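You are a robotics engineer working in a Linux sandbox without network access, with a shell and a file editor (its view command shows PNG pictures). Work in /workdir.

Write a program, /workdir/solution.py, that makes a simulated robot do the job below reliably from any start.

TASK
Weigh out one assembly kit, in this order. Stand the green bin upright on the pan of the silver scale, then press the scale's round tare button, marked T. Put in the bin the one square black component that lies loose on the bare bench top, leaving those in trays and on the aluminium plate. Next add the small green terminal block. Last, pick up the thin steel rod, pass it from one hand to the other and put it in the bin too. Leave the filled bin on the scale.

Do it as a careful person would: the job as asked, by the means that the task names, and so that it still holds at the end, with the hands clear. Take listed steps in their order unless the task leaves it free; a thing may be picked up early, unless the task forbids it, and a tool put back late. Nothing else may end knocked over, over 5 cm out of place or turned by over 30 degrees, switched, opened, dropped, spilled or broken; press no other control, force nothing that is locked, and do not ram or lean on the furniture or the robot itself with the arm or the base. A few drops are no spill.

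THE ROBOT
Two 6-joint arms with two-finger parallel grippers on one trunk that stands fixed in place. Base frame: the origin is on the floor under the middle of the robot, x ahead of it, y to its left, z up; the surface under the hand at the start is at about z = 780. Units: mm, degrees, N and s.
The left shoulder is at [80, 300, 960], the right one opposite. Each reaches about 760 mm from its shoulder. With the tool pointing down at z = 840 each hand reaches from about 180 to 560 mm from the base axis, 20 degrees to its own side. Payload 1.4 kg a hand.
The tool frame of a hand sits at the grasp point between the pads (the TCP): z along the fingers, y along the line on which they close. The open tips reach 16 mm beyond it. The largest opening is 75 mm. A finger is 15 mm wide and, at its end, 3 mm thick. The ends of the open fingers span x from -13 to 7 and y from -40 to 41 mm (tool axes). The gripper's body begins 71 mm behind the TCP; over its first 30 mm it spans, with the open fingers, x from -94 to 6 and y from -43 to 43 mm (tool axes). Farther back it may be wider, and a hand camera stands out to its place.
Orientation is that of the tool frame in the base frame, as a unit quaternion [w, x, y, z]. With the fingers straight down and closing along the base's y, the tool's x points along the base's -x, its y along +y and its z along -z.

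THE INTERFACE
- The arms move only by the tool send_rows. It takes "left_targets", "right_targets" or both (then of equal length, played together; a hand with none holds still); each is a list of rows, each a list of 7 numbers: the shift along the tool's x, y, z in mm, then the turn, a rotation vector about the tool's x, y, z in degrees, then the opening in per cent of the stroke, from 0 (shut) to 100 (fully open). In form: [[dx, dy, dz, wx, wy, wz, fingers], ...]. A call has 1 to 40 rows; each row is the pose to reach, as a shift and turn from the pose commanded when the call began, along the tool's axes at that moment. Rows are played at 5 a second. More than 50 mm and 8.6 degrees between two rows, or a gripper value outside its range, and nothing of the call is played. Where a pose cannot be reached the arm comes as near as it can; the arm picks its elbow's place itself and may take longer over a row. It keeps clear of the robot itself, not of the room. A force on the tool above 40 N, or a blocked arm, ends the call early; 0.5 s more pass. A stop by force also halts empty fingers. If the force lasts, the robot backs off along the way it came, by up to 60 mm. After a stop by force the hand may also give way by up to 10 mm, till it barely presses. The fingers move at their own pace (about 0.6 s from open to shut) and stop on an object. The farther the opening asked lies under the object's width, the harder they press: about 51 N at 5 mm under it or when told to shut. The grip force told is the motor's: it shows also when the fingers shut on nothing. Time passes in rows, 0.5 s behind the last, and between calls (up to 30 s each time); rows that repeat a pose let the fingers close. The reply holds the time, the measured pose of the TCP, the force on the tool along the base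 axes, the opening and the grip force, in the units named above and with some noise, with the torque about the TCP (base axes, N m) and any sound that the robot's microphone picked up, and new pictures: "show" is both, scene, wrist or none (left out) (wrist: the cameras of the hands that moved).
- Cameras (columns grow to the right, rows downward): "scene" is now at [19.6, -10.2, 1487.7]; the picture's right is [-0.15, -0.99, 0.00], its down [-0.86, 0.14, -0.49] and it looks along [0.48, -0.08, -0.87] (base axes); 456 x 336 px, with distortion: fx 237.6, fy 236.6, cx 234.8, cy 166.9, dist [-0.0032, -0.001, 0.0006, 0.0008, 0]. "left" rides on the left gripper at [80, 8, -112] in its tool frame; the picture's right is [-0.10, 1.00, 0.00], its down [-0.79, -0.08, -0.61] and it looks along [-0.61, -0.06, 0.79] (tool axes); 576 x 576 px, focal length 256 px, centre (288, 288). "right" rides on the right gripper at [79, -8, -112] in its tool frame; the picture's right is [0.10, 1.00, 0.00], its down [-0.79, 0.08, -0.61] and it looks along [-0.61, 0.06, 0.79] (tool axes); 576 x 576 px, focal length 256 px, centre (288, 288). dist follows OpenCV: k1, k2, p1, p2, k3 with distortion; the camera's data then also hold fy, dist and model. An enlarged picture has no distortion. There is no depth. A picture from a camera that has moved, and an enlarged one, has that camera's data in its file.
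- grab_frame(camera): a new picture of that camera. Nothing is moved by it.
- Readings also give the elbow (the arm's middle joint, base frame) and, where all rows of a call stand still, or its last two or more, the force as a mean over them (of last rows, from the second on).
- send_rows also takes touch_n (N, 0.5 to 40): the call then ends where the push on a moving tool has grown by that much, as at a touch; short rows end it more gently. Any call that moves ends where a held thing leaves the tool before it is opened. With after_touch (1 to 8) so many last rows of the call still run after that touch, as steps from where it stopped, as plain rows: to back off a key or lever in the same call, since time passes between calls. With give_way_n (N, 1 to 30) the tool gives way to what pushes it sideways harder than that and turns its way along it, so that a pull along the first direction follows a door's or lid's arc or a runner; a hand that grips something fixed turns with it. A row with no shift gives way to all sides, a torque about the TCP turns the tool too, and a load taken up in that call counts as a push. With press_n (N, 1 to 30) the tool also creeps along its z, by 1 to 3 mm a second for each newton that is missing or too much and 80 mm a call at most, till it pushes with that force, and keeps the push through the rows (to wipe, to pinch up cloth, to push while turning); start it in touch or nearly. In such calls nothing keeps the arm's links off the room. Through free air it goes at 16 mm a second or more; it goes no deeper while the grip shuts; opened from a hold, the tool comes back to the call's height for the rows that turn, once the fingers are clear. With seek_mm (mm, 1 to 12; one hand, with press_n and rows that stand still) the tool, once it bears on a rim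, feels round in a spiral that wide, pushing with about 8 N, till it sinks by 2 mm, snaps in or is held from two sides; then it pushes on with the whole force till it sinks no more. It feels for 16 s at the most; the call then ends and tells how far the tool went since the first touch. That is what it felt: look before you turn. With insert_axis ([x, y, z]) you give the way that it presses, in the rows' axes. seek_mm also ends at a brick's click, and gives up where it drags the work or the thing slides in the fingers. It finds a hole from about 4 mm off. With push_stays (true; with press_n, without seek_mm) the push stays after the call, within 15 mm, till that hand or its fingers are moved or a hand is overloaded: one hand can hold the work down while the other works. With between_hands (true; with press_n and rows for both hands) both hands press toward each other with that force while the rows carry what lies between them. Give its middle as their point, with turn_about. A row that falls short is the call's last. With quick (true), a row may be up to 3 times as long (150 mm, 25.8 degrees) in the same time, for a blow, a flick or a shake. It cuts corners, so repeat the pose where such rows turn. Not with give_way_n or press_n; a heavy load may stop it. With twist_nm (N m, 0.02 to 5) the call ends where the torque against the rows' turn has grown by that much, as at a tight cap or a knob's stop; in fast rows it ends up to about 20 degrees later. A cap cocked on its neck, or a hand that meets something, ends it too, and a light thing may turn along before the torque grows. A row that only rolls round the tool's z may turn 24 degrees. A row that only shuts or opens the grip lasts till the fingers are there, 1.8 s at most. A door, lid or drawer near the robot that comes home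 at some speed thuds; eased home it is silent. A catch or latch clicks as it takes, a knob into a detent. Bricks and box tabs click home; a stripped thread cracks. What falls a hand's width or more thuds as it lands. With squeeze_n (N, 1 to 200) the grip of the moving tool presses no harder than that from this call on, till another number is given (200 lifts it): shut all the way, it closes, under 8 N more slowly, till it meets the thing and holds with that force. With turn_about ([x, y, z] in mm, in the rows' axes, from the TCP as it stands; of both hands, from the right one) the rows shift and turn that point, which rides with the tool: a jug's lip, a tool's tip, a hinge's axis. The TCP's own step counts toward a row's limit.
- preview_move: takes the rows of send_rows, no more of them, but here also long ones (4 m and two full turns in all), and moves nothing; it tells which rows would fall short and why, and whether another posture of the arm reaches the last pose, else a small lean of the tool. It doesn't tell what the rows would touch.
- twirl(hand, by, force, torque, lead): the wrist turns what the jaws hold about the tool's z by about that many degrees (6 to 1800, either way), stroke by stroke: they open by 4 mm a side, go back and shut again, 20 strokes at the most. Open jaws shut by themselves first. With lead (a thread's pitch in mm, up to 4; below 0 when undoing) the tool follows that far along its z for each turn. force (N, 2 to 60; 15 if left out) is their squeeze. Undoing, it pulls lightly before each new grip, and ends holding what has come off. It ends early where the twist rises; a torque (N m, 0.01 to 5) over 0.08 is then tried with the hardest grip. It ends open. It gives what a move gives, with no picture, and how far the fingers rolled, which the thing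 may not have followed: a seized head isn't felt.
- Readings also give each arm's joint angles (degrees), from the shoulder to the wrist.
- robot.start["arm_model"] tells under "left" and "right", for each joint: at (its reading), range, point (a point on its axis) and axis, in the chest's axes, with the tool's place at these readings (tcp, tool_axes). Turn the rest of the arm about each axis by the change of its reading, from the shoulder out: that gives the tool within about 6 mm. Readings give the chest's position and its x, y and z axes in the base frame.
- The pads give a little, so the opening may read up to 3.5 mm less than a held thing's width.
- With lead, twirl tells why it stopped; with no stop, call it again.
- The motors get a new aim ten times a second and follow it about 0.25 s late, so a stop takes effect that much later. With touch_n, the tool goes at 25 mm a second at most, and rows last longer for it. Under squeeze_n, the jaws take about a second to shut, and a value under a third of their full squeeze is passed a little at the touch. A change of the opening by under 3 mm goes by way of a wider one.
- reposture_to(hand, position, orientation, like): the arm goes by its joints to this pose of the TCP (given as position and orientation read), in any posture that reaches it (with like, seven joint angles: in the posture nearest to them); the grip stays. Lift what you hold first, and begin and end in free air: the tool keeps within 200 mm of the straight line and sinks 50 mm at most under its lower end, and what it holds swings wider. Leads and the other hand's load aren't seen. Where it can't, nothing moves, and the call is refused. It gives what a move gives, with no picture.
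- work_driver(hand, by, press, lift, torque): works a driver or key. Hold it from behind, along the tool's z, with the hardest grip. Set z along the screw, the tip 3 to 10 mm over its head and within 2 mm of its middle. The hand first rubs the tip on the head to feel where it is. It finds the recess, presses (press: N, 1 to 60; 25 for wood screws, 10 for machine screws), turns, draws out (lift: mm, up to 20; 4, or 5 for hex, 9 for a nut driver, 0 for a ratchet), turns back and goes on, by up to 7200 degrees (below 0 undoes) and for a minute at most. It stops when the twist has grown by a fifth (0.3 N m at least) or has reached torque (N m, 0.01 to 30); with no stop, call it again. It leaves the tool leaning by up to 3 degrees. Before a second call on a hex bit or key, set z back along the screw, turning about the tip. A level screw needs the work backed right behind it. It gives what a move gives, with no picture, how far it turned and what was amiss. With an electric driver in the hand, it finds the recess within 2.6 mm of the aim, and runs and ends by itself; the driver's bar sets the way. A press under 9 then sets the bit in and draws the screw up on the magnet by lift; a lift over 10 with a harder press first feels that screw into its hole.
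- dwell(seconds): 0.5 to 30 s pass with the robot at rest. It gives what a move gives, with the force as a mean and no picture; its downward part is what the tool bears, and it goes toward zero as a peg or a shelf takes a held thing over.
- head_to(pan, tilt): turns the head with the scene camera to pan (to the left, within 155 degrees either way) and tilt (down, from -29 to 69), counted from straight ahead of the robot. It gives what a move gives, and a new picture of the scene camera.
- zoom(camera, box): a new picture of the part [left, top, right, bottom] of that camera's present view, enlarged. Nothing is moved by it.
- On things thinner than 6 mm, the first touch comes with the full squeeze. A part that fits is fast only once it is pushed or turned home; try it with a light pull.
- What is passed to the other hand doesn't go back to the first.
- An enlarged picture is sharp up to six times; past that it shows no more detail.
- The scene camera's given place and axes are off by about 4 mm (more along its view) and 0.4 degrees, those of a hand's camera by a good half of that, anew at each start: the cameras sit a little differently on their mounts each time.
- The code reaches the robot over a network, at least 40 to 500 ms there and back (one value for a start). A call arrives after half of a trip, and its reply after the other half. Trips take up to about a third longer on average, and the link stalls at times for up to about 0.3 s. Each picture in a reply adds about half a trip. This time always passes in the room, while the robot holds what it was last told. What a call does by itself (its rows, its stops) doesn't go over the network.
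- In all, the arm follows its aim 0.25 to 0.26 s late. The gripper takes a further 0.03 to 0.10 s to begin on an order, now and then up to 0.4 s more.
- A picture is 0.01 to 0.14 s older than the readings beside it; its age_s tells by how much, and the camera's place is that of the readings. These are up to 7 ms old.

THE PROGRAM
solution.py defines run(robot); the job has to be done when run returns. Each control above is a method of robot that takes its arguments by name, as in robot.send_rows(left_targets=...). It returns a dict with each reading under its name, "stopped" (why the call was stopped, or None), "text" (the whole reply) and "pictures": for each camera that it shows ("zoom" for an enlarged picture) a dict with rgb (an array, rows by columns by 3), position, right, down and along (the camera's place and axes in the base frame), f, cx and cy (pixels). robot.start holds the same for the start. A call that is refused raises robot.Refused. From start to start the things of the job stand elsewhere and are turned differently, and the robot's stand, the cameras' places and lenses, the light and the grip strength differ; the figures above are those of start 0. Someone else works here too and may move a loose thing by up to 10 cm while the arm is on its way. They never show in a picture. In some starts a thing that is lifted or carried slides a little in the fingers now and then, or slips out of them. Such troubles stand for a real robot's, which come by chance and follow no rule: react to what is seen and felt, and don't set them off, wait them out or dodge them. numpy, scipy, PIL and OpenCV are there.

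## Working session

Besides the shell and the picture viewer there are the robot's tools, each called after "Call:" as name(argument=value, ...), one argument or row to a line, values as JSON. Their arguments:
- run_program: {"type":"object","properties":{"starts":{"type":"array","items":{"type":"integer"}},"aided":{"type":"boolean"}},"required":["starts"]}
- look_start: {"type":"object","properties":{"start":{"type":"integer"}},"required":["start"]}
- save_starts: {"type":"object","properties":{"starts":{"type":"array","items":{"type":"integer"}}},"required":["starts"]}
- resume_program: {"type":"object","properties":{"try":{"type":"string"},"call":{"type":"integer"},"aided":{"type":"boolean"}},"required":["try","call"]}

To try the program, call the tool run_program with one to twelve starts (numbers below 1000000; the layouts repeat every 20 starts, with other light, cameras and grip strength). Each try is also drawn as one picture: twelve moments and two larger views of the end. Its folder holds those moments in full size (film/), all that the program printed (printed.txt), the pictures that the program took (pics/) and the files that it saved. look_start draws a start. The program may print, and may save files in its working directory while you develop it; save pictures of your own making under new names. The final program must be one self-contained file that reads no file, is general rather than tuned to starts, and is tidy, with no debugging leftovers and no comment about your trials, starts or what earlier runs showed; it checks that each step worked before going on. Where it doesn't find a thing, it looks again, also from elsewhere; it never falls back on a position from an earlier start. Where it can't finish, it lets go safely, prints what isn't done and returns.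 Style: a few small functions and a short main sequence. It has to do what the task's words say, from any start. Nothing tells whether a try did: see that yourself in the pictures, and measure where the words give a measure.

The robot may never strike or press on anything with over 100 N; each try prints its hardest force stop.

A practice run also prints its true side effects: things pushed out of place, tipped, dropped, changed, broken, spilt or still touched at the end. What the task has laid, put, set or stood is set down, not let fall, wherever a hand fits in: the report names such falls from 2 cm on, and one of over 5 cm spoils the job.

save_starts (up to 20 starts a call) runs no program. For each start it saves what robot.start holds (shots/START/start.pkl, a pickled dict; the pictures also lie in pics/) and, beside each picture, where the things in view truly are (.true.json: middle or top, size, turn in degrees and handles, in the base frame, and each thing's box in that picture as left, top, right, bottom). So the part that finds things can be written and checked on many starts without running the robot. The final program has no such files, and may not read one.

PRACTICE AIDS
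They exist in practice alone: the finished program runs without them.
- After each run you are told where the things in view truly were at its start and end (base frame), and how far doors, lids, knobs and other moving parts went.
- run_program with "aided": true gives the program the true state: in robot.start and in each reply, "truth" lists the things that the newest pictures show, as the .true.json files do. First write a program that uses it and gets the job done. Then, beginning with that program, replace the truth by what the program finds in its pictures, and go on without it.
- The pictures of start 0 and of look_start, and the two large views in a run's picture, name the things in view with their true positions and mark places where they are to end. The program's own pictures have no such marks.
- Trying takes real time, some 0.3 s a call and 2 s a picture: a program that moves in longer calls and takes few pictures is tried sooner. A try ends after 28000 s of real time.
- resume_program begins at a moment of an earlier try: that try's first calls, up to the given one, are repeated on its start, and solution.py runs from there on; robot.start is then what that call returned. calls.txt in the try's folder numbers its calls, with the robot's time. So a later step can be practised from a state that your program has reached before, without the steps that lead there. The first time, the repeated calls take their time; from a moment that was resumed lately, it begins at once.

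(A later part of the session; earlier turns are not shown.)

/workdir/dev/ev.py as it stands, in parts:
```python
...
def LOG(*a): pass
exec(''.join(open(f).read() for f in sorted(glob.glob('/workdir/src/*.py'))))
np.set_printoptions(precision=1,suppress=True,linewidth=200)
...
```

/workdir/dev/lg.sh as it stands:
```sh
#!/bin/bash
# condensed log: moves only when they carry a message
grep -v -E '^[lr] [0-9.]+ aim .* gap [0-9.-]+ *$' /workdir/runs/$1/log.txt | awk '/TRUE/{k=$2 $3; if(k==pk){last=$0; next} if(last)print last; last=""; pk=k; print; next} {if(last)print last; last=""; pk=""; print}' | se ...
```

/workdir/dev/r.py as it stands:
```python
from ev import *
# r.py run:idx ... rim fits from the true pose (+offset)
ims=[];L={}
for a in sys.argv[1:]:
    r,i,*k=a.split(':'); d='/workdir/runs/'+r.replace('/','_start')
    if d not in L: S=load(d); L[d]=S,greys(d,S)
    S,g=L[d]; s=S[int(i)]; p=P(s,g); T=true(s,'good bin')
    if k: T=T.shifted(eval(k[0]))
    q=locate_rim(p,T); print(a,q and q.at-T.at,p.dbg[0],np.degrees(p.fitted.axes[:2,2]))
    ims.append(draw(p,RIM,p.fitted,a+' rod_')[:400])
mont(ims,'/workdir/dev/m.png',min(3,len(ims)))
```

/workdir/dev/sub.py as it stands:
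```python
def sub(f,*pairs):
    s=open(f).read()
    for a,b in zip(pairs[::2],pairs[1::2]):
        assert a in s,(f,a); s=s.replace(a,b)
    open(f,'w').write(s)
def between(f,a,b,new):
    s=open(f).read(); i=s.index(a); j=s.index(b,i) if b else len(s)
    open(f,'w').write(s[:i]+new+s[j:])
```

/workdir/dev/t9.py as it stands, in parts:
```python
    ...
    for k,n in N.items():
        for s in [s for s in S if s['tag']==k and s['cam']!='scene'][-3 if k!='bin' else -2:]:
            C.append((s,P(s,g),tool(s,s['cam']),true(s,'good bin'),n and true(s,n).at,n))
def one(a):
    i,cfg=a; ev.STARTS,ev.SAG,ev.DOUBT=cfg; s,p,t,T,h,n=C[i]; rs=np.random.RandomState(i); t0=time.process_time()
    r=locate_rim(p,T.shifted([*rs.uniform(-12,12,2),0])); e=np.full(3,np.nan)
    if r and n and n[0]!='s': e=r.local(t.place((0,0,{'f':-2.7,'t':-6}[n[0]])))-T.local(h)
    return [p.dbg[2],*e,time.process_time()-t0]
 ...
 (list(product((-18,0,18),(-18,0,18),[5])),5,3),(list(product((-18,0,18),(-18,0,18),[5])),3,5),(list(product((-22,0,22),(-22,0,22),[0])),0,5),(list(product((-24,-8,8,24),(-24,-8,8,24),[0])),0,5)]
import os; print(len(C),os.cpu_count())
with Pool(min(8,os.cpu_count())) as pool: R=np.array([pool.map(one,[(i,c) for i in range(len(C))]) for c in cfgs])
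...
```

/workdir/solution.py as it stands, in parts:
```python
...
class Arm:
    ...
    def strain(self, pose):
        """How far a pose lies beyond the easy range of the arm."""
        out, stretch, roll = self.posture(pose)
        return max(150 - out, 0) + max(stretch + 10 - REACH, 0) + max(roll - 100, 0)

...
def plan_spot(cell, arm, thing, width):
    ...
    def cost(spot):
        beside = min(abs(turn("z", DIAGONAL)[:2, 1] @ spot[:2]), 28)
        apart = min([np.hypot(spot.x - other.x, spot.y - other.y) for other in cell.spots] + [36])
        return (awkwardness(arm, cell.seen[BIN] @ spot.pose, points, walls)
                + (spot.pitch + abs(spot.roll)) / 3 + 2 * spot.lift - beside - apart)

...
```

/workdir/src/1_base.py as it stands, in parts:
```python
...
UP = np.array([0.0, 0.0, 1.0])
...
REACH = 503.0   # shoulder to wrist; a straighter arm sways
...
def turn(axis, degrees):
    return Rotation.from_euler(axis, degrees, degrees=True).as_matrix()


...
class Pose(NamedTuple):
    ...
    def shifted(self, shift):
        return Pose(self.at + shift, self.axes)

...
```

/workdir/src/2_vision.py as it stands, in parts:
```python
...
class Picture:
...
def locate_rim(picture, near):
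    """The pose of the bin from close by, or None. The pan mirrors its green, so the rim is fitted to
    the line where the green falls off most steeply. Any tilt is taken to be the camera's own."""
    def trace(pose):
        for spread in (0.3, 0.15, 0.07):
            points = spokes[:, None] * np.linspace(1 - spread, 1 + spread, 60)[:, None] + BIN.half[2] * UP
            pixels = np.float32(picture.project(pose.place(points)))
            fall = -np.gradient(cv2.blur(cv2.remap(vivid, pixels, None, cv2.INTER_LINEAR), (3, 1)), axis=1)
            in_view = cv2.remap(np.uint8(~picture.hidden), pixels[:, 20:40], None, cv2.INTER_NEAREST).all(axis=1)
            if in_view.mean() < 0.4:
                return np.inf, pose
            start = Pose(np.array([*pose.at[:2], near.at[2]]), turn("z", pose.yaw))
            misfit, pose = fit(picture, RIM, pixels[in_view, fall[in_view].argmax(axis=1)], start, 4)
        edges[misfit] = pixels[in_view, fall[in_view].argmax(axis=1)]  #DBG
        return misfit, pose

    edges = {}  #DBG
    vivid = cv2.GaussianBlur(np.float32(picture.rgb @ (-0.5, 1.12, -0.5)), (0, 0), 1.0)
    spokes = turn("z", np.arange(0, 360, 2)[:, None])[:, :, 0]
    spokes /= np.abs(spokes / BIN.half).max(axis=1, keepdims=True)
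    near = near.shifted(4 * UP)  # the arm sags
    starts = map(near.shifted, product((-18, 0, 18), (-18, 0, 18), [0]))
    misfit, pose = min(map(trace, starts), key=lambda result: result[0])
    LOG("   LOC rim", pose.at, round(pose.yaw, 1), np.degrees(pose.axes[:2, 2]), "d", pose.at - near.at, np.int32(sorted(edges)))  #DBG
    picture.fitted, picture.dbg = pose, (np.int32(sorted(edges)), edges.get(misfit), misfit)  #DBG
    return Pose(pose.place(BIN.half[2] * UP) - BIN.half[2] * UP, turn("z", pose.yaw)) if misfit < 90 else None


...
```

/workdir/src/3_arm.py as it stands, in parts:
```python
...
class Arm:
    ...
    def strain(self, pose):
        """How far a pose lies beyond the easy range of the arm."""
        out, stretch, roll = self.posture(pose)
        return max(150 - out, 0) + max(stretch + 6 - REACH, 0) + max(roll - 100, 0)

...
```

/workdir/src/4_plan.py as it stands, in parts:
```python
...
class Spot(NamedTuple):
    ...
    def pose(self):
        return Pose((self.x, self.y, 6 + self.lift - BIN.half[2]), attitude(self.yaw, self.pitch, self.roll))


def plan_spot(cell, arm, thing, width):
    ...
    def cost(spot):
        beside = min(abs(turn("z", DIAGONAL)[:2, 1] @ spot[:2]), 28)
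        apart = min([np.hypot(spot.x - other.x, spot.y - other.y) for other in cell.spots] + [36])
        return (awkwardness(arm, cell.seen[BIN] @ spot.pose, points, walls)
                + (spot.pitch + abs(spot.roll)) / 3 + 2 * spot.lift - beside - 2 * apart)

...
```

```bash
cd /workdir/dev && python3 - <<'E'
from sub import *
B,V,A,P,T=['/workdir/src/'+n for n in('1_base.py','2_vision.py','3_arm.py','4_plan.py','5_task.py')]
sub(A,'stretch + 10 - REACH','stretch + 6 - REACH')
sub(P,'- beside - apart)','- beside - 2 * apart)')
E
python3 plan.py | cut -c1-260; ./build.sh; sed -n 1,200p ../src/5_task.py | grep -c .
```

```text
(388.0, -100.0) bin left [ 0 49  0] y-0 p20 r0 |  y-0 p-20 r0 -> [-36   0 -24] y-0 p15 r0 s0 a4 |  y-0 p0 r0 -> [ 24   0 -24] y-0 p15 r0 s0 a14 |  y-0 p0 r0 -> [  0   0 -24] y-30 p20 r0 s0 a9
(438.0, -50.0) bin left [ 0 49  0] y-0 p20 r0 |  y-0 p0 r0 -> [-36   0 -24] y-0 p15 r0 s0 a4 |  y-0 p0 r0 -> [ 24   0 -24] y-0 p15 r0 s0 a14 |  y-0 p0 r0 -> [  0   0 -24] y-30 p20 r0 s0 a9
(438.0, 0.0) bin left [ 0 49  0] y-0 p20 r0 |  y-0 p0 r0 -> [-36   0 -24] y-0 p10 r0 s0 a3 |  y-0 p0 r0 -> [ 24   0 -24] y-0 p15 r0 s0 a14 |  y-0 p0 r0 -> [  0   0 -24] y-30 p15 r0 s0 a5
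(488.0, -100.0) bin right [  0 -49   0] y-0 p24 r0 |  y-0 p0 r0 -> [-24 -16 -24] y-0 p30 r-10 s0 a35 |  y-0 p4 r0 -> [ 24   0 -24] y-0 p15 r0 s0 a14 |  y-0 p0 r0 -> [  0   0 -24] y-30 p35 r10 s0 a35
(488.0, 0.0) bin left [ 0 49  0] y-0 p20 r0 |  y-0 p0 r0 -> [-36   0 -24] y-0 p15 r0 s0 a4 |  y-0 p8 r0 -> [ 24   0 -24] y-0 p25 r0 s0 a24 |  y-0 p0 r0 -> [  0   0 -24] y-30 p20 r0 s0 a9
(488.0, 50.0) bin left [ 0 49  0] y-0 p20 r0 |  y-0 p0 r0 -> [-36   0 -24] y-0 p10 r0 s0 a3 |  y-0 p12 r0 -> [ 36   8 -17] y60 p35 r-10 s0 a19 |  y-0 p0 r0 -> [  0   0 -24] y-30 p15 r0 s0 a5
(538.0, -50.0) bin left [ 0 49  0] y-0 p36 r0 |  y-0 p0 r0 -> [-24 -16 -24] y-0 p30 r-10 s0 a35 |  y-0 p16 r0 -> [ 36   8 -17] y20 p30 r0 s0 a24 |  y-0 p0 r0 -> [  0   0 -24] y-30 p35 r10 s0 a35
(538.0, 0.0) bin left [ 0 49  0] y-0 p28 r0 |  y-0 p0 r0 -> [-36 -16 -24] y-0 p20 r-10 s0 a22 |  y-0 p20 r0 -> [ 36   8 -17] y60 p35 r-10 s0 a19 |  y-0 p0 r0 -> [  0   0 -24] y-30 p30 r10 s0 a17
(538.0, 50.0) bin left [ 0 49  0] y-0 p20 r0 |  y-0 p0 r0 -> [-36 -16 -24] y-0 p15 r-10 s0 a17 |  y-0 p24 r0 -> [ 12   8 -17] y60 p35 r-10 s0 a19 |  y-0 p0 r0 -> [  0   0 -24] y-30 p25 r10 s0 a14
(538.0, 100.0) bin left [ 0 49  0] y-0 p20 r0 |  y-0 p0 r0 -> [-36   0 -24] y-0 p10 r0 s0 a4 |  y-0 p28 r0 -> [ 24  16 -17] y60 p45 r-10 s0 a44 |  y-0 p0 r0 -> [  0   0 -24] y-30 p20 r0 s0 a9
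794 solution.py
166
```

Call:
run_program(
  starts=[2,11,12,14,15,17,18,19],
  aided=true,
)

```text
start 2: the program ran to its end; ended at 366 s after 392 calls; force stops 0; side effects: none; picture: runs/009_start2/film.png
truly, at the start (base frame, mm): good bin middle [500.0, 250.0, 810.0], turned -90.0 degrees; parts scale pan top [538.0, 50.0, 798.0], turned -90.0 degrees; parts scale tare button middle [434.0, -5.0, 799.0], slid to -0.0 (shut 0.0, open 2.0); finished component middle [360.0, 210.0, 783.0], turned -90.0 degrees; terminal block middle [570.0, -110.0, 787.0], turned -90.0 degrees; steel rod middle [410.0, -120.0, 783.0], turned -90.0 degrees; batch card middle [585.0, -235.0, 780.0], turned -87.0 degrees; finished component middle [708.0, -375.0, 807.0], turned -89.0 degrees; upper front blister tray middle [687.0, -441.0, 805.0], turned -90.0 degrees; blister tray middle [687.0, -441.0, 788.0], turned -90.0 degrees; finished component middle [751.0, -375.0, 807.0], turned -90.0 degrees; finished component middle [751.0, -408.0, 807.0], turned -89.0 degrees; finished component middle [751.0, -408.0, 790.0], turned -92.0 degrees; parts scale middle [520.0, 50.0, 789.0], turned -90.0 degrees; hex key middle [575.0, -640.0, 782.0], turned -75.0 degrees; finished component middle [794.0, -374.0, 807.0], turned -90.0 degrees
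truly, at the end (base frame, mm): good bin middle [544.0, 59.0, 828.0], turned -90.0 degrees; parts scale pan top [538.0, 50.0, 798.0], turned -90.0 degrees; parts scale tare button middle [434.0, -5.0, 799.0], slid to -0.0 (shut 0.0, open 2.0); finished component middle [500.0, 51.0, 805.0], turned -93.0 degrees; terminal block middle [569.0, 76.0, 809.0], turned -31.0 degrees; steel rod middle [544.0, 59.0, 805.0], turned -121.0 degrees; batch card middle [585.0, -235.0, 780.0], turned -87.0 degrees; hex key middle [575.0, -640.0, 782.0], turned -75.0 degrees; finished component middle [665.0, -441.0, 790.0], turned -89.0 degrees
truly, parts that move: parts scale tare button slides from 0 (shut) to 2 (open) mm: -0 at the start, -0 to 1.6 on the way, -0 at the end; first near bristle tips slides from 0 (shut) to 28 (open) mm: -0 at the start, -0 to -0 on the way, -0 at the end; first near bristle tuft turns from 0 (shut) to 50 (open) degrees: 0 at the start, 0 to 0 on the way, 0 at the end; first left bristle tuft turns from 0 (shut) to 50 (open) degrees: 0 at the start, 0 to 0 on the way, 0 at the end; first left bristle tips slides from 0 (shut) to 28 (open) mm: -0 at the start, -0 to -0 on the way, -0 at the end; second near bristle tuft turns from 0 (shut) to 50 (open) degrees: -0 at the start, -0 to -0 on the way, -0 at the end; second near bristle tips slides from 0 (shut) to 28 (open) mm: -0 at the start, -0 to -0 on the way, -0 at the end
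Trying again: the left hand does not come to rest over its target.
Trying again: the left hand does not come to rest over its target.
The kit is weighed out.

start 11: the program ran to its end; ended at 587 s after 416 calls; force stops 0; side effects: none; picture: runs/009_start11/film.png
truly, at the start (base frame, mm): good bin middle [450.0, 250.0, 810.0], turned -90.0 degrees; parts scale pan top [488.0, 50.0, 798.0], turned -90.0 degrees; parts scale tare button middle [384.0, -5.0, 799.0], slid to -0.0 (shut 0.0, open 2.0); finished component middle [310.0, 210.0, 783.0], turned -90.0 degrees; terminal block middle [520.0, -110.0, 787.0], turned -90.0 degrees; steel rod middle [360.0, -120.0, 783.0], turned -90.0 degrees; batch card middle [535.0, -235.0, 780.0], turned -87.0 degrees; finished component middle [658.0, -375.0, 807.0], turned -89.0 degrees; upper front blister tray middle [637.0, -441.0, 805.0], turned -90.0 degrees; blister tray middle [637.0, -441.0, 788.0], turned -90.0 degrees; finished component middle [701.0, -375.0, 807.0], turned -90.0 degrees; finished component middle [701.0, -408.0, 807.0], turned -89.0 degrees; finished component middle [744.0, -374.0, 807.0], turned -90.0 degrees; parts scale middle [470.0, 50.0, 789.0], turned -90.0 degrees; second near bristle tuft middle [764.0, -238.0, 895.0], turned to -0.0 degrees (shut 0.0, open 50.0); finished component middle [744.0, -407.0, 807.0], turned -89.0 degrees
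truly, at the end (base frame, mm): good bin middle [489.0, 54.0, 828.0], turned -90.0 degrees; parts scale pan top [488.0, 50.0, 798.0], turned -90.0 degrees; parts scale tare button middle [384.0, -5.0, 799.0], slid to -0.0 (shut 0.0, open 2.0); finished component middle [453.0, 52.0, 805.0], turned -89.0 degrees; terminal block middle [526.0, 63.0, 809.0], turned -30.0 degrees; steel rod middle [488.0, 49.0, 815.0], turned 58.0 degrees; hex key middle [525.0, -640.0, 782.0], turned -75.0 degrees; batch card middle [535.0, -235.0, 780.0], turned -87.0 degrees; finished component middle [615.0, -441.0, 790.0], turned -89.0 degrees; upper front blister tray middle [637.0, -441.0, 805.0], turned -90.0 degrees; blister tray middle [637.0, -441.0, 788.0], turned -90.0 degrees; reject bin middle [660.0, 440.0, 810.0], turned -90.0 degrees; finished component middle [658.0, -441.0, 807.0], turned -88.0 degrees; finished component middle [658.0, -375.0, 807.0], turned -89.0 degrees
truly, parts that move: parts scale tare button slides from 0 (shut) to 2 (open) mm: -0 at the start, -0 to 2 on the way, -0 at the end; second near bristle tuft turns from 0 (shut) to 50 (open) degrees: -0 at the start, -0 to -0 on the way, -0 at the end; second near bristle tips slides from 0 (shut) to 28 (open) mm: -0 at the start, -0 to -0 on the way, -0 at the end; first near bristle tips slides from 0 (shut) to 28 (open) mm: -0 at the start, -0 to -0 on the way, -0 at the end; first near bristle tuft turns from 0 (shut) to 50 (open) degrees: 0 at the start, 0 to 0 on the way, 0 at the end; first left bristle tuft turns from 0 (shut) to 50 (open) degrees: 0 at the start, 0 to 0 on the way, 0 at the end; first left bristle tips slides from 0 (shut) to 28 (open) mm: -0 at the start, -0 to -0 on the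 way, -0 at the end
Trying again: the right hand does not see its target where it was.
The kit is weighed out.

start 12: the program ran to its end; ended at 343 s after 321 calls; force stops 0; side effects: none; picture: runs/009_start12/film.png
truly, at the start (base frame, mm): good bin middle [450.0, 250.0, 810.0], turned -90.0 degrees; parts scale pan top [488.0, 50.0, 798.0], turned -90.0 degrees; parts scale tare button middle [384.0, -5.0, 799.0], slid to -0.0 (shut 0.0, open 2.0); finished component middle [310.0, 210.0, 783.0], turned -90.0 degrees; terminal block middle [520.0, -110.0, 787.0], turned -90.0 degrees; steel rod middle [360.0, -120.0, 783.0], turned -90.0 degrees; batch card middle [535.0, -235.0, 780.0], turned -87.0 degrees; finished component middle [658.0, -375.0, 807.0], turned -89.0 degrees; upper front blister tray middle [637.0, -441.0, 805.0], turned -90.0 degrees; blister tray middle [637.0, -441.0, 788.0], turned -90.0 degrees; finished component middle [701.0, -375.0, 807.0], turned -90.0 degrees; finished component middle [701.0, -408.0, 807.0], turned -89.0 degrees; finished component middle [744.0, -374.0, 807.0], turned -90.0 degrees; finished component middle [744.0, -407.0, 807.0], turned -89.0 degrees; second near bristle tuft middle [764.0, -238.0, 895.0], turned to -0.0 degrees (shut 0.0, open 50.0); parts scale middle [470.0, 50.0, 789.0], turned -90.0 degrees
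truly, at the end (base frame, mm): good bin middle [493.0, 59.0, 828.0], turned -90.0 degrees; parts scale pan top [488.0, 50.0, 798.0], turned -90.0 degrees; parts scale tare button middle [384.0, -5.0, 799.0], slid to -0.0 (shut 0.0, open 2.0); finished component middle [454.0, 55.0, 805.0], turned -89.0 degrees; terminal block middle [531.0, 67.0, 809.0], turned -24.0 degrees; steel rod middle [494.0, 58.0, 805.0], turned -121.0 degrees; batch card middle [535.0, -235.0, 780.0], turned -87.0 degrees; hex key middle [525.0, -640.0, 782.0], turned -75.0 degrees; finished component middle [615.0, -441.0, 790.0], turned -89.0 degrees; upper front blister tray middle [637.0, -441.0, 805.0], turned -90.0 degrees; blister tray middle [637.0, -441.0, 788.0], turned -90.0 degrees; finished component middle [658.0, -441.0, 807.0], turned -88.0 degrees; finished component middle [658.0, -375.0, 807.0], turned -89.0 degrees; reject bin middle [660.0, 440.0, 810.0], turned -90.0 degrees
truly, parts that move: parts scale tare button slides from 0 (shut) to 2 (open) mm: -0 at the start, -0 to 2 on the way, -0 at the end; second near bristle tuft turns from 0 (shut) to 50 (open) degrees: -0 at the start, -0 to -0 on the way, -0 at the end; second near bristle tips slides from 0 (shut) to 28 (open) mm: -0 at the start, -0 to -0 on the way, -0 at the end; first near bristle tips slides from 0 (shut) to 28 (open) mm: -0 at the start, -0 to -0 on the way, -0 at the end; first near bristle tuft turns from 0 (shut) to 50 (open) degrees: 0 at the start, 0 to 0 on the way, 0 at the end; first left bristle tips slides from 0 (shut) to 28 (open) mm: -0 at the start, -0 to -0 on the way, -0 at the end; first left bristle tuft turns from 0 (shut) to 50 (open) degrees: 0 at the start, 0 to 0 on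 the way, 0 at the end
The kit is weighed out.

start 14: the program ran to its end; ended at 408 s after 303 calls; force stops 0; side effects: none; picture: runs/009_start14/film.png
truly, at the start (base frame, mm): good bin middle [500.0, 150.0, 810.0], turned -90.0 degrees; parts scale pan top [538.0, -50.0, 798.0], turned -90.0 degrees; parts scale tare button middle [434.0, -105.0, 799.0], slid to -0.0 (shut 0.0, open 2.0); finished component middle [360.0, 110.0, 783.0], turned -90.0 degrees; terminal block middle [570.0, -210.0, 787.0], turned -90.0 degrees; steel rod middle [410.0, -220.0, 783.0], turned -90.0 degrees; parts scale middle [520.0, -50.0, 789.0], turned -90.0 degrees; batch card middle [585.0, -335.0, 780.0], turned -87.0 degrees
truly, at the end (base frame, mm): good bin middle [541.0, -53.0, 828.0], turned -90.0 degrees; parts scale pan top [538.0, -50.0, 798.0], turned -90.0 degrees; parts scale tare button middle [434.0, -105.0, 799.0], slid to -0.0 (shut 0.0, open 2.0); finished component middle [520.0, -64.0, 805.0], turned -92.0 degrees; terminal block middle [579.0, -40.0, 809.0], turned -23.0 degrees; steel rod middle [545.0, -48.0, 805.0], turned -119.0 degrees; batch card middle [585.0, -335.0, 780.0], turned -87.0 degrees
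truly, parts that move: parts scale tare button slides from 0 (shut) to 2 (open) mm: -0 at the start, -0 to 2 on the way, -0 at the end; first near bristle tuft turns from 0 (shut) to 50 (open) degrees: 0 at the start, 0 to 0 on the way, 0 at the end; first near bristle tips slides from 0 (shut) to 28 (open) mm: -0 at the start, -0 to -0 on the way, -0 at the end; first left bristle tuft turns from 0 (shut) to 50 (open) degrees: 0 at the start, 0 to 0 on the way, 0 at the end; first left bristle tips slides from 0 (shut) to 28 (open) mm: -0 at the start, -0 to -0 on the way, -0 at the end; second near bristle tips slides from 0 (shut) to 28 (open) mm: -0 at the start, -0 to -0 on the way, -0 at the end; second near bristle tuft turns from 0 (shut) to 50 (open) degrees: -0 at the start, -0 to -0 on the way, -0 at the end
The kit is weighed out.

start 15: the program ran to its end; ended at 326 s after 354 calls; force stops 0; side effects: none; picture: runs/009_start15/film.png
truly, at the start (base frame, mm): good bin middle [400.0, 200.0, 810.0], turned -90.0 degrees; parts scale pan top [438.0, 0.0, 798.0], turned -90.0 degrees; parts scale tare button middle [334.0, -55.0, 799.0], slid to -0.0 (shut 0.0, open 2.0); finished component middle [260.0, 160.0, 783.0], turned -90.0 degrees; terminal block middle [470.0, -160.0, 787.0], turned -90.0 degrees; steel rod middle [310.0, -170.0, 783.0], turned -90.0 degrees; batch card middle [485.0, -285.0, 780.0], turned -87.0 degrees; finished component middle [608.0, -425.0, 807.0], turned -89.0 degrees; finished component middle [565.0, -491.0, 790.0], turned -89.0 degrees; upper front blister tray middle [587.0, -491.0, 805.0], turned -90.0 degrees; blister tray middle [587.0, -491.0, 788.0], turned -90.0 degrees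; finished component middle [651.0, -425.0, 807.0], turned -90.0 degrees; finished component middle [608.0, -491.0, 807.0], turned -88.0 degrees; finished component middle [651.0, -458.0, 807.0], turned -89.0 degrees; parts scale middle [420.0, 0.0, 789.0], turned -90.0 degrees; finished component middle [651.0, -458.0, 790.0], turned -92.0 degrees
truly, at the end (base frame, mm): good bin middle [444.0, -1.0, 828.0], turned -90.0 degrees; parts scale pan top [438.0, 0.0, 798.0], turned -90.0 degrees; parts scale tare button middle [334.0, -55.0, 799.0], slid to -0.0 (shut 0.0, open 2.0); finished component middle [410.0, -2.0, 805.0], turned -90.0 degrees; terminal block middle [468.0, 2.0, 809.0], turned -90.0 degrees; steel rod middle [445.0, 0.0, 816.0], turned -54.0 degrees; batch card middle [485.0, -285.0, 780.0], turned -87.0 degrees; finished component middle [565.0, -491.0, 790.0], turned -89.0 degrees; upper front blister tray middle [587.0, -491.0, 805.0], turned -90.0 degrees; blister tray middle [587.0, -491.0, 788.0], turned -90.0 degrees; finished component middle [608.0, -425.0, 807.0], turned -89.0 degrees; finished component middle [608.0, -491.0, 807.0], turned -88.0 degrees; reject bin middle [610.0, 390.0, 810.0], turned -90.0 degrees; hex key middle [475.0, -690.0, 782.0], turned -75.0 degrees; finished component middle [651.0, -425.0, 807.0], turned -90.0 degrees; finished component middle [651.0, -458.0, 807.0], turned -89.0 degrees
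truly, parts that move: parts scale tare button slides from 0 (shut) to 2 (open) mm: -0 at the start, -0 to 2 on the way, -0 at the end; second near bristle tuft turns from 0 (shut) to 50 (open) degrees: -0 at the start, -0 to -0 on the way, -0 at the end; second near bristle tips slides from 0 (shut) to 28 (open) mm: -0 at the start, -0 to -0 on the way, -0 at the end; first near bristle tuft turns from 0 (shut) to 50 (open) degrees: 0 at the start, 0 to 0 on the way, 0 at the end; first left bristle tuft turns from 0 (shut) to 50 (open) degrees: 0 at the start, 0 to 0 on the way, 0 at the end; first near bristle tips slides from 0 (shut) to 28 (open) mm: -0 at the start, -0 to -0 on the way, -0 at the end; first left bristle tips slides from 0 (shut) to 28 (open) mm: -0 at the start, -0 to -0 on the way, -0 at the end
Trying again: the right hand does not come to rest over its target.
Trying again: the fingers did not close on the steel rod.
The kit is weighed out.

start 17: the program ran to its end; ended at 259 s after 256 calls; force stops 0; side effects: none; picture: runs/009_start17/film.png
truly, at the start (base frame, mm): good bin middle [400.0, 150.0, 810.0], turned -90.0 degrees; parts scale pan top [438.0, -50.0, 798.0], turned -90.0 degrees; parts scale tare button middle [334.0, -105.0, 799.0], slid to -0.0 (shut 0.0, open 2.0); finished component middle [260.0, 110.0, 783.0], turned -90.0 degrees; terminal block middle [470.0, -210.0, 787.0], turned -90.0 degrees; steel rod middle [310.0, -220.0, 783.0], turned -90.0 degrees; parts scale middle [420.0, -50.0, 789.0], turned -90.0 degrees; batch card middle [485.0, -335.0, 780.0], turned -87.0 degrees; reject bin middle [610.0, 340.0, 810.0], turned -90.0 degrees
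truly, at the end (base frame, mm): good bin middle [443.0, -47.0, 828.0], turned -90.0 degrees; parts scale pan top [438.0, -50.0, 798.0], turned -90.0 degrees; parts scale tare button middle [334.0, -105.0, 799.0], slid to -0.0 (shut 0.0, open 2.0); finished component middle [408.0, -61.0, 805.0], turned -88.0 degrees; terminal block middle [471.0, -50.0, 809.0], turned -88.0 degrees; steel rod middle [441.0, -47.0, 815.0], turned 57.0 degrees; batch card middle [485.0, -335.0, 780.0], turned -87.0 degrees; finished component middle [565.0, -541.0, 790.0], turned -89.0 degrees; upper front blister tray middle [586.0, -541.0, 805.0], turned -90.0 degrees; finished component middle [608.0, -475.0, 807.0], turned -89.0 degrees; blister tray middle [586.0, -541.0, 788.0], turned -90.0 degrees; reject bin middle [610.0, 340.0, 810.0], turned -90.0 degrees; finished component middle [608.0, -541.0, 807.0], turned -88.0 degrees; finished component middle [651.0, -475.0, 807.0], turned -90.0 degrees; finished component middle [651.0, -508.0, 807.0], turned -89.0 degrees; hex key middle [475.0, -740.0, 782.0], turned -75.0 degrees
truly, parts that move: parts scale tare button slides from 0 (shut) to 2 (open) mm: -0 at the start, -0 to 2 on the way, -0 at the end; first near bristle tuft turns from 0 (shut) to 50 (open) degrees: 0 at the start, 0 to 0 on the way, 0 at the end; first near bristle tips slides from 0 (shut) to 28 (open) mm: -0 at the start, -0 to -0 on the way, -0 at the end; first left bristle tuft turns from 0 (shut) to 50 (open) degrees: 0 at the start, 0 to 0 on the way, 0 at the end; first left bristle tips slides from 0 (shut) to 28 (open) mm: -0 at the start, -0 to -0 on the way, -0 at the end; second near bristle tips slides from 0 (shut) to 28 (open) mm: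 -0 at the start, -0 to -0 on the way, -0 at the end; second near bristle tuft turns from 0 (shut) to 50 (open) degrees: -0 at the start, -0 to -0 on the way, -0 at the end
The kit is weighed out.

start 18: the program ran to its end; ended at 335 s after 299 calls; force stops 0; side effects: none; picture: runs/009_start18/film.png
truly, at the start (base frame, mm): good bin middle [450.0, 100.0, 810.0], turned -90.0 degrees; parts scale pan top [488.0, -100.0, 798.0], turned -90.0 degrees; parts scale tare button middle [384.0, -155.0, 799.0], slid to -0.0 (shut 0.0, open 2.0); finished component middle [310.0, 60.0, 783.0], turned -90.0 degrees; terminal block middle [520.0, -260.0, 787.0], turned -90.0 degrees; steel rod middle [360.0, -270.0, 783.0], turned -90.0 degrees; parts scale middle [470.0, -100.0, 789.0], turned -90.0 degrees; batch card middle [535.0, -385.0, 780.0], turned -87.0 degrees; reject bin middle [660.0, 290.0, 810.0], turned -90.0 degrees
truly, at the end (base frame, mm): good bin middle [490.0, -106.0, 828.0], turned -89.0 degrees; parts scale pan top [488.0, -100.0, 798.0], turned -90.0 degrees; parts scale tare button middle [384.0, -155.0, 799.0], slid to -0.0 (shut 0.0, open 2.0); finished component middle [474.0, -126.0, 805.0], turned -86.0 degrees; terminal block middle [520.0, -94.0, 809.0], turned -92.0 degrees; steel rod middle [496.0, -103.0, 805.0], turned -121.0 degrees; batch card middle [535.0, -385.0, 780.0], turned -87.0 degrees; finished component middle [615.0, -591.0, 790.0], turned -89.0 degrees; parts scale middle [470.0, -100.0, 789.0], turned -90.0 degrees; finished component middle [658.0, -525.0, 807.0], turned -89.0 degrees; upper front blister tray middle [636.0, -591.0, 805.0], turned -90.0 degrees
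truly, parts that move: parts scale tare button slides from 0 (shut) to 2 (open) mm: -0 at the start, -0 to 2 on the way, -0 at the end; first near bristle tuft turns from 0 (shut) to 50 (open) degrees: 0 at the start, 0 to 0 on the way, 0 at the end; first left bristle tuft turns from 0 (shut) to 50 (open) degrees: 0 at the start, 0 to 0 on the way, 0 at the end; first near bristle tips slides from 0 (shut) to 28 (open) mm: -0 at the start, -0 to -0 on the way, -0 at the end; first left bristle tips slides from 0 (shut) to 28 (open) mm: -0 at the start, -0 to -0 on the way, -0 at the end; second near bristle tips slides from 0 (shut) to 28 (open) mm: -0 at the start, -0 to -0 on the way, -0 at the end; second near bristle tuft turns from 0 (shut) to 50 (open) degrees: -0 at the start, -0 to -0 on the way, -0 at the end
Trying again: the left hand does not see its target where it was.
The kit is weighed out.

start 19: the program ran to its end; ended at 344 s after 280 calls; force stops 0; side effects: none; picture: runs/009_start19/film.png
truly, at the start (base frame, mm): good bin middle [400.0, 150.0, 810.0], turned -90.0 degrees; parts scale pan top [438.0, -50.0, 798.0], turned -90.0 degrees; parts scale tare button middle [334.0, -105.0, 799.0], slid to -0.0 (shut 0.0, open 2.0); finished component middle [260.0, 110.0, 783.0], turned -90.0 degrees; terminal block middle [470.0, -210.0, 787.0], turned -90.0 degrees; steel rod middle [310.0, -220.0, 783.0], turned -90.0 degrees; parts scale middle [420.0, -50.0, 789.0], turned -90.0 degrees; reject bin middle [610.0, 340.0, 810.0], turned -90.0 degrees; batch card middle [485.0, -335.0, 780.0], turned -87.0 degrees
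truly, at the end (base frame, mm): good bin middle [443.0, -49.0, 828.0], turned -90.0 degrees; parts scale pan top [438.0, -50.0, 798.0], turned -90.0 degrees; parts scale tare button middle [334.0, -105.0, 799.0], slid to -0.0 (shut 0.0, open 2.0); finished component middle [407.0, -44.0, 805.0], turned -89.0 degrees; terminal block middle [466.0, -53.0, 809.0], turned -88.0 degrees; steel rod middle [448.0, -48.0, 817.0], turned 44.0 degrees; batch card middle [485.0, -335.0, 780.0], turned -87.0 degrees; finished component middle [565.0, -541.0, 790.0], turned -89.0 degrees; upper front blister tray middle [586.0, -541.0, 805.0], turned -90.0 degrees; finished component middle [608.0, -475.0, 807.0], turned -89.0 degrees; blister tray middle [586.0, -541.0, 788.0], turned -90.0 degrees; finished component middle [608.0, -541.0, 807.0], turned -88.0 degrees; reject bin middle [610.0, 340.0, 810.0], turned -90.0 degrees; finished component middle [651.0, -475.0, 807.0], turned -90.0 degrees; finished component middle [651.0, -508.0, 807.0], turned -89.0 degrees; hex key middle [475.0, -740.0, 782.0], turned -75.0 degrees
truly, parts that move: parts scale tare button slides from 0 (shut) to 2 (open) mm: -0 at the start, -0 to 2 on the way, -0 at the end; first near bristle tips slides from 0 (shut) to 28 (open) mm: -0 at the start, -0 to -0 on the way, -0 at the end; first near bristle tuft turns from 0 (shut) to 50 (open) degrees: 0 at the start, 0 to 0 on the way, 0 at the end; first left bristle tuft turns from 0 (shut) to 50 (open) degrees: 0 at the start, 0 to 0 on the way, 0 at the end; first left bristle tips slides from 0 (shut) to 28 (open) mm: -0 at the start, -0 to -0 on the way, -0 at the end; second near bristle tips slides from 0 (shut) to 28 (open) mm: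 -0 at the start, -0 to -0 on the way, -0 at the end; second near bristle tuft turns from 0 (shut) to 50 (open) degrees: -0 at the start, -0 to -0 on the way, -0 at the end
The kit is weighed out.
```

```bash
cd /workdir && for s in 2 11 15 18; do echo "=== $s"; dev/lg.sh 009_start$s 150 | grep -B11 MISSED | grep -v -E 'scale scene|DISPLAY'; done; grep -h OFF runs/009_*/log.txt | awk '{printf "%s ",$2}'; echo; grep -h LOWERED runs/009_*/log.txt | tr -d '[]' | awk '{printf "%s:%.0f ",$2,$5}'
```

```text
=== 2
 LOWERED 2 [0.3 0. -0.4]
 #62 LOC steel rod right [423.7 -114.1 782.7] 3.1 d [0.1 -1.6 -0. ] m0.86 c7
 OFF 1.67
 TRUE steel rod [410.0 -113.0 783.0] -89.0 1
 TRUE steel rod [390.0 -136.0 824.0] -99.0 49
 #63
 #64 LOC raised [387.1 -140.5 855.3] -0.015244269384487886 d [-12.9 -0.5 35.3]
 #65
 #66 LOC raised [388.1 -145.3 853.6] -1.0975580127320272 d [1. -4.8 -1.7]
 #67
 #68 LOC raised [388.5 -148.9 851.6] -1.793554642289712 d [0.4 -3.6 -2. ]
MISSED the left hand does not come to rest over its target
--
 LOWERED 2 [1.2 0.8 -0.8]
 #78 LOC steel rod right [413.9 -107.3 782.7] 3.7 d [-2.3 -1.1 -0. ] m0.92 c6
 OFF 3.33
 TRUE steel rod [410.0 -111.0 783.0] -89.0 4
 TRUE steel rod [396.0 -137.0 825.0] -100.0 54
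 #79
 #80 LOC raised [392.5 -139. 857.2] 0.8337249244299264 d [-7.5 1. 37.2]
 #81
 #82 LOC raised [395. -146.1 854.6] -0.5871333891774597 d [2.5 -7.1 -2.6]
 #83
 #84 LOC raised [396.2 -150.3 851.6] -1.4258015667524142 d [1.2 -4.2 -3. ]
MISSED the left hand does not come to rest over its target
=== 11
 #57 LOC terminal block scene [518.7 -103.1 787. ] 89.9 d [-0.8 -0.1 0. ] m0.85 c6
 #58 LOC terminal block right [511.5 -118.3 787. ] 88.9 d [-7.2 -15.3 0. ] m0.86 c6
 #59 LOC terminal block right [511.8 -120.2 787. ] 89.0 d [0.3 -1.9 0. ] m0.82 c6
 LOWERED 2 [0.1 -0. -3. ]
 #60 LOC terminal block right [515.5 -119.5 782.8] 89.5 d [3.7 0.7 0. ] m0.84 c7
 OFF 3.57
 TRUE terminal block [521.0 -117.0 787.0] -90.0 0
 SPOT Spotx=36 y=8 lift=7 yaw=np.int6460 pitch=35 roll=-10
 TRUE terminal block [518.0 -118.0 900.0] -90.0 1
 TRUE terminal block [524.0 84.0 928.0] -31.0 26
 #61 LOC rim [461.3 25.8 836.7] -4.8 [-8. 7.6] d [-29.8 -30.4 4.7] [100 120 122 127 129 132 140 148 173]
MISSED the right hand does not see its target where it was
=== 15
 #44 LOC terminal block right [468.8 -158.4 787.8] 94.4 d [-0.9 0.4 0. ] m0.88 c8
 OFF 0.75
 SPOT Spotx=24 y=0 lift=0 yaw=np.int640 pitch=15 roll=0
 TRUE terminal block [470.0 -161.0 901.0] -90.0 1
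 TRUE terminal block [465.0 -7.0 906.0] -94.0 14
 #45 LOC rim [446.7 1.3 828.1] 1.7 [-0.9 0.5] d [4.1 5.3 -3.9] [13 13 13 14 17 18 92 93 106]
 TRUE terminal block [472.0 -3.0 894.0] -92.0 15
 #46 LOC rim [439.5 1.8 828.1] 1.8 [-1.2 2.2] d [-6.7 0.2 -4. ] [24 24 28 34 34 57 95 101 124]
 TRUE terminal block [463.0 -1.0 882.0] -92.0 13
 #47 LOC rim [446. 2.7 828.5] 1.8 [-1.3 1.3] d [7.2 -0.2 -3.6] [9 10 11 11 87 94 103 103 131]
 TRUE terminal block [466.0 1.0 889.0] -92.0 14
MISSED the right hand does not come to rest over its target
--
 #70 LOC steel rod scene [308.2 -176.5 783. ] -0.1 d [-91.8 3.5 -0. ] m0.64 c6
 #71 LOC steel rod scene [309. -176.5 783. ] -0.3 d [0.8 0. -0. ] m0.78 c6
 #72 LOC steel rod right [310.6 -172.5 783. ] 2.6 d [1.6 4. -0. ] m0.95 c7
 #73 LOC steel rod right [313.4 -171.7 783. ] 2.6 d [2.9 0.8 -0. ] m0.93 c7
 LOWERED 2 [1.7 0.8 -0.4]
 #74 LOC steel rod right [311. -170.7 782.9] 2.5 d [-2.4 1. 0. ] m0.91 c8
 OFF 4.15
 LOWERED 2 [4.9 0.8 9. ]
 #75 LOC steel rod right [311. -171.4 792.7] 2.6 d [0. -0.7 -0. ] m0.89 c8
 OFF 4.23
MISSED the fingers did not close on the steel rod
=== 18
STEP weigh_in add_part black component
 #17 LOC green bin scene [504.8 -93.5 810. ] 0.1 d [13.8 -2.8 0. ] m0.98 c10
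 #18 LOC green bin scene [490.9 -90.7 828. ] -0.1 d [-13.9 2.8 0. ] m0.99 c9
 #20 LOC black component scene [309.6 63.3 783. ] -0.2 d [-90.4 243.3 -0. ] m0.72 c4
 #21 LOC black component scene [310. 62.8 783. ] 0.5 d [0.3 -0.4 -0. ] m0.86 c6
 TRUE finished component [260.0 27.0 783.0] -97.0 0
 TRUE finished component [251.0 21.0 783.0] -97.0 0
 #22 LOC black component left None
MISSED the left hand does not see its target where it was
0.36 3.57 3.53 4.36 6.35 1.63 1.14 2.75 3.22 2.65 3.95 3.6 2.33 0.75 3.02 4.15 4.23 6.07 1.71 0.96 2.67 3.14 1.33 2.62 2.35 1.82 1.83 3.02 2.36 10.12 3.7 4.14 1.67 3.33 1.21 
0:2 2:7 2:10 2:9 2:11 2:-8 2:-1 2:-4 0:-1 2:0 2:-3 2:-0 2:-3 0:-3 2:0 2:5 2:-5 2:6 0:0 2:7 0:-0 2:-0 2:6 0:1 2:8 2:-2 2:-3 2:6 0:0 2:0 2:-3 0:0 2:8 2:9 2:-8 2:0 2:5 2:0 0:-1 2:0 2:-0 0:1 2:4 0:-1 2:5 2:6 2:2 2:0 2:1 2:0 2:-0 2:0 2:1 2:-0 2:9 2:-0 2:-0 2:2 0:-1 2:6 2:-3 2:0 2:-1 2:-0 2:-1 2:-1 2:-2 0:-1 2:-3 2:-1 2:4 2:9 2:1 2:-1 2:0 2:2 0:0 2:3 2:0 2:0 2:-2 2:-1 2:-4 0:-2 2:2 2:-1 2:3 0:-0 3:12 2:3 2:2 2:2 2:9 2:3 2:4 2:-1 2:-0 2:-0 2:-1 2:-0 2:-1 2:1 
```

```bash
cd /workdir/dev && ./lg.sh 009_start11 150 | grep -A22 MISSED | grep -v scene; python3 r.py 009/11:61 009/11:61:-15,-25,0 009/15:46 && echo ok
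```

```text
MISSED the right hand does not see its target where it was
 TRUE terminal block [518.0 -113.0 912.0] -89.0 1
 TRUE terminal block [521.0 -115.0 787.0] -90.0 0
 LOWERED 2 [0.2 -0.1 -0.4]
STEP weigh_in add_part terminal block
 #66 DISPLAY 1.0
 #69 LOC terminal block right [512. -123.1 787. ] 89.0 d [-7.7 -14.6 0. ] m0.87 c5
 #70 LOC terminal block right [512.3 -125.7 787. ] 89.0 d [0.3 -2.7 0. ] m0.82 c5
 LOWERED 2 [-0.2 0.2 -3. ]
 #71 LOC terminal block right [515.7 -124.4 782.7] 89.3 d [3.4 1.3 0. ] m0.86 c8
 OFF 3.53
 TRUE terminal block [522.0 -125.0 787.0] -90.0 0
 SPOT Spotx=36 y=8 lift=7 yaw=np.int6460 pitch=35 roll=-10
 TRUE terminal block [516.0 -126.0 894.0] -90.0 2
 TRUE terminal block [523.0 80.0 928.0] -31.0 25
 #72 LOC rim [472.1 30.1 828.5] -4.0 [-1.7 6.1] d [-19. -26.1 -3.5] [71 114 119 126 137 137 140 150 154]
 TRUE terminal block [506.0 64.0 906.0] -33.0 25
009/11:61 [ -0.5 -14.1 -10.9] [ 23  27 120 126 128 133 145 149 159] [5.1 2.1]
009/11:61:-15,-25,0 [ 14.4  10.9 -10.9] [ 27  27  27  27  27  32  74  82 155] [5.1 2.1]
009/15:46 [-4.3  0.7  0.1] [ 22  24  24  33  37  92 102 114 120] [-1.3  1.6]
ok
```

View /workdir/dev/m.png

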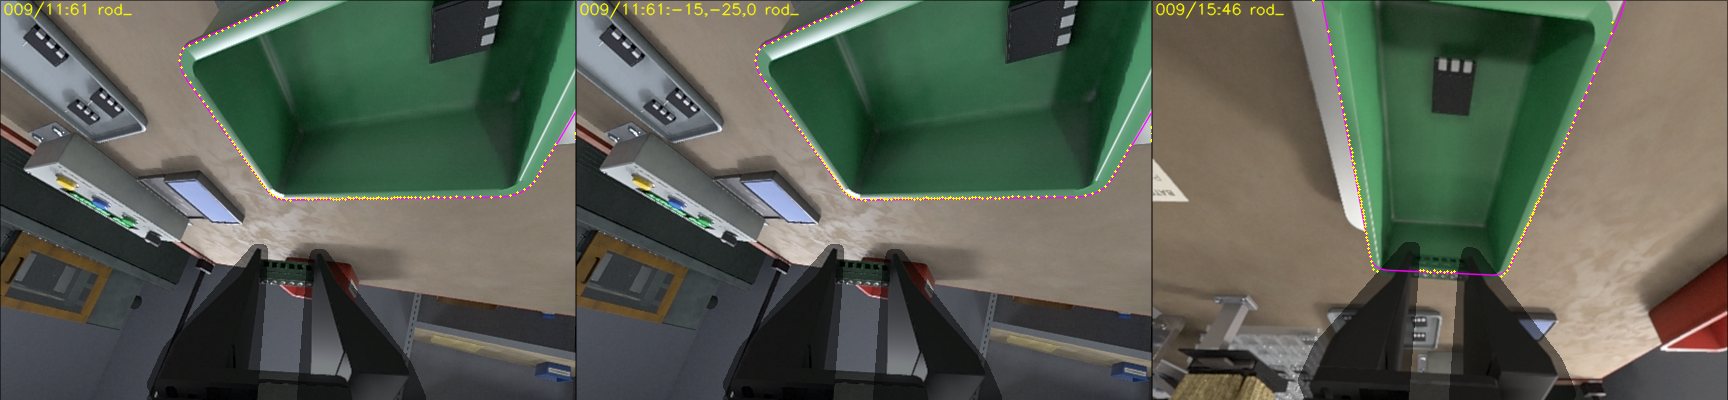

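```bash
cd /workdir/dev && python3 - <<'E'
from sub import *
V='/workdir/src/2_vision.py'
sub(V,'''    near = near.shifted(4 * UP)  # the arm sags
    starts = map(near.shifted, product((-18, 0, 18), (-18, 0, 18), [0]))
''','''    starts = [near.shifted(picture.camera.axes @ (aside, 0.8 * ahead, 0.6 * ahead)) for aside, ahead in STARTS]
''','def trace(pose):\n','def trace(pose):\n        height = pose.at[2]\n','*pose.at[:2], near.at[2]]), turn("z", pose.yaw))','*pose.at[:2], height]), turn("z", pose.yaw))','start, 4)','start, DOUBT)')
sub('t9.py',"ev.STARTS,ev.SAG,ev.DOUBT=cfg","ev.STARTS,ev.DOUBT=cfg","[-3 if k!='bin' else -2:]","[-5 if k!='bin' else -2:]","uniform(-12,12,2)","uniform(-10,10,2)")
between('t9.py','cfgs=','import os','''cfgs=[(list(product((-15,0,15),(-20,0,20))),4),(list(product((-15,0,15),(-27,-9,9,27))),4),(list(product((-9,9),(-28,-14,0,14,28))),4),(list(product((-15,0,15),(-28,-14,0,14,28))),4)]
''')
E
OMP_NUM_THREADS=1 OPENBLAS_NUM_THREADS=1 timeout 570 python3 t9.py
```

```text
172 2
bad [('8/7:69', 94, 75)] cost [10.8 22.6 94.4] mean [-0.7 -0.4 -1.1] sd [2.4 2.9 2.6] t 0.7
bad [('8/7:18', 37, 19)] cost [10.5 22.3 75.6] mean [-0.6 -0.4 -1. ] sd [2.3 2.9 2.6] t 1.0
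bad [('8/7:69', 100, 75), ('8/7:18', 37, 19)] cost [ 10.4  22.9 100.5] mean [-0.6 -0.4 -1. ] sd [2.3 2.9 2.6] t 0.8
bad [('8/7:69', 94, 75), ('8/7:18', 38, 19)] cost [10.6 24.  94.4] mean [-0.6 -0.4 -1.1] sd [2.3 2.9 2.6] t 1.2
[('8/7:69', 75, array([nan, nan, nan])), ('8/7:68', 67, array([nan, nan, nan])), ('7/10:44', 65, array([nan, nan, nan])), ('7/16:50', 49, array([nan, nan, nan])), ('8/13:54', 33, array([nan, nan, nan])), ('9/14:68', 32, array([nan, nan, nan])), ('9/11:44', 31, array([nan, nan, nan])), ('8/5:57', 31, array([nan, nan, nan])), ('7/10:43', 31, array([nan, nan, nan])), ('8/7:17', 28, array([nan, nan, nan])), ('8/7:46', 27, array([ 0.4,  3.2, -2.9])), ('9/18:98', 25, array([nan, nan, nan]))]
```

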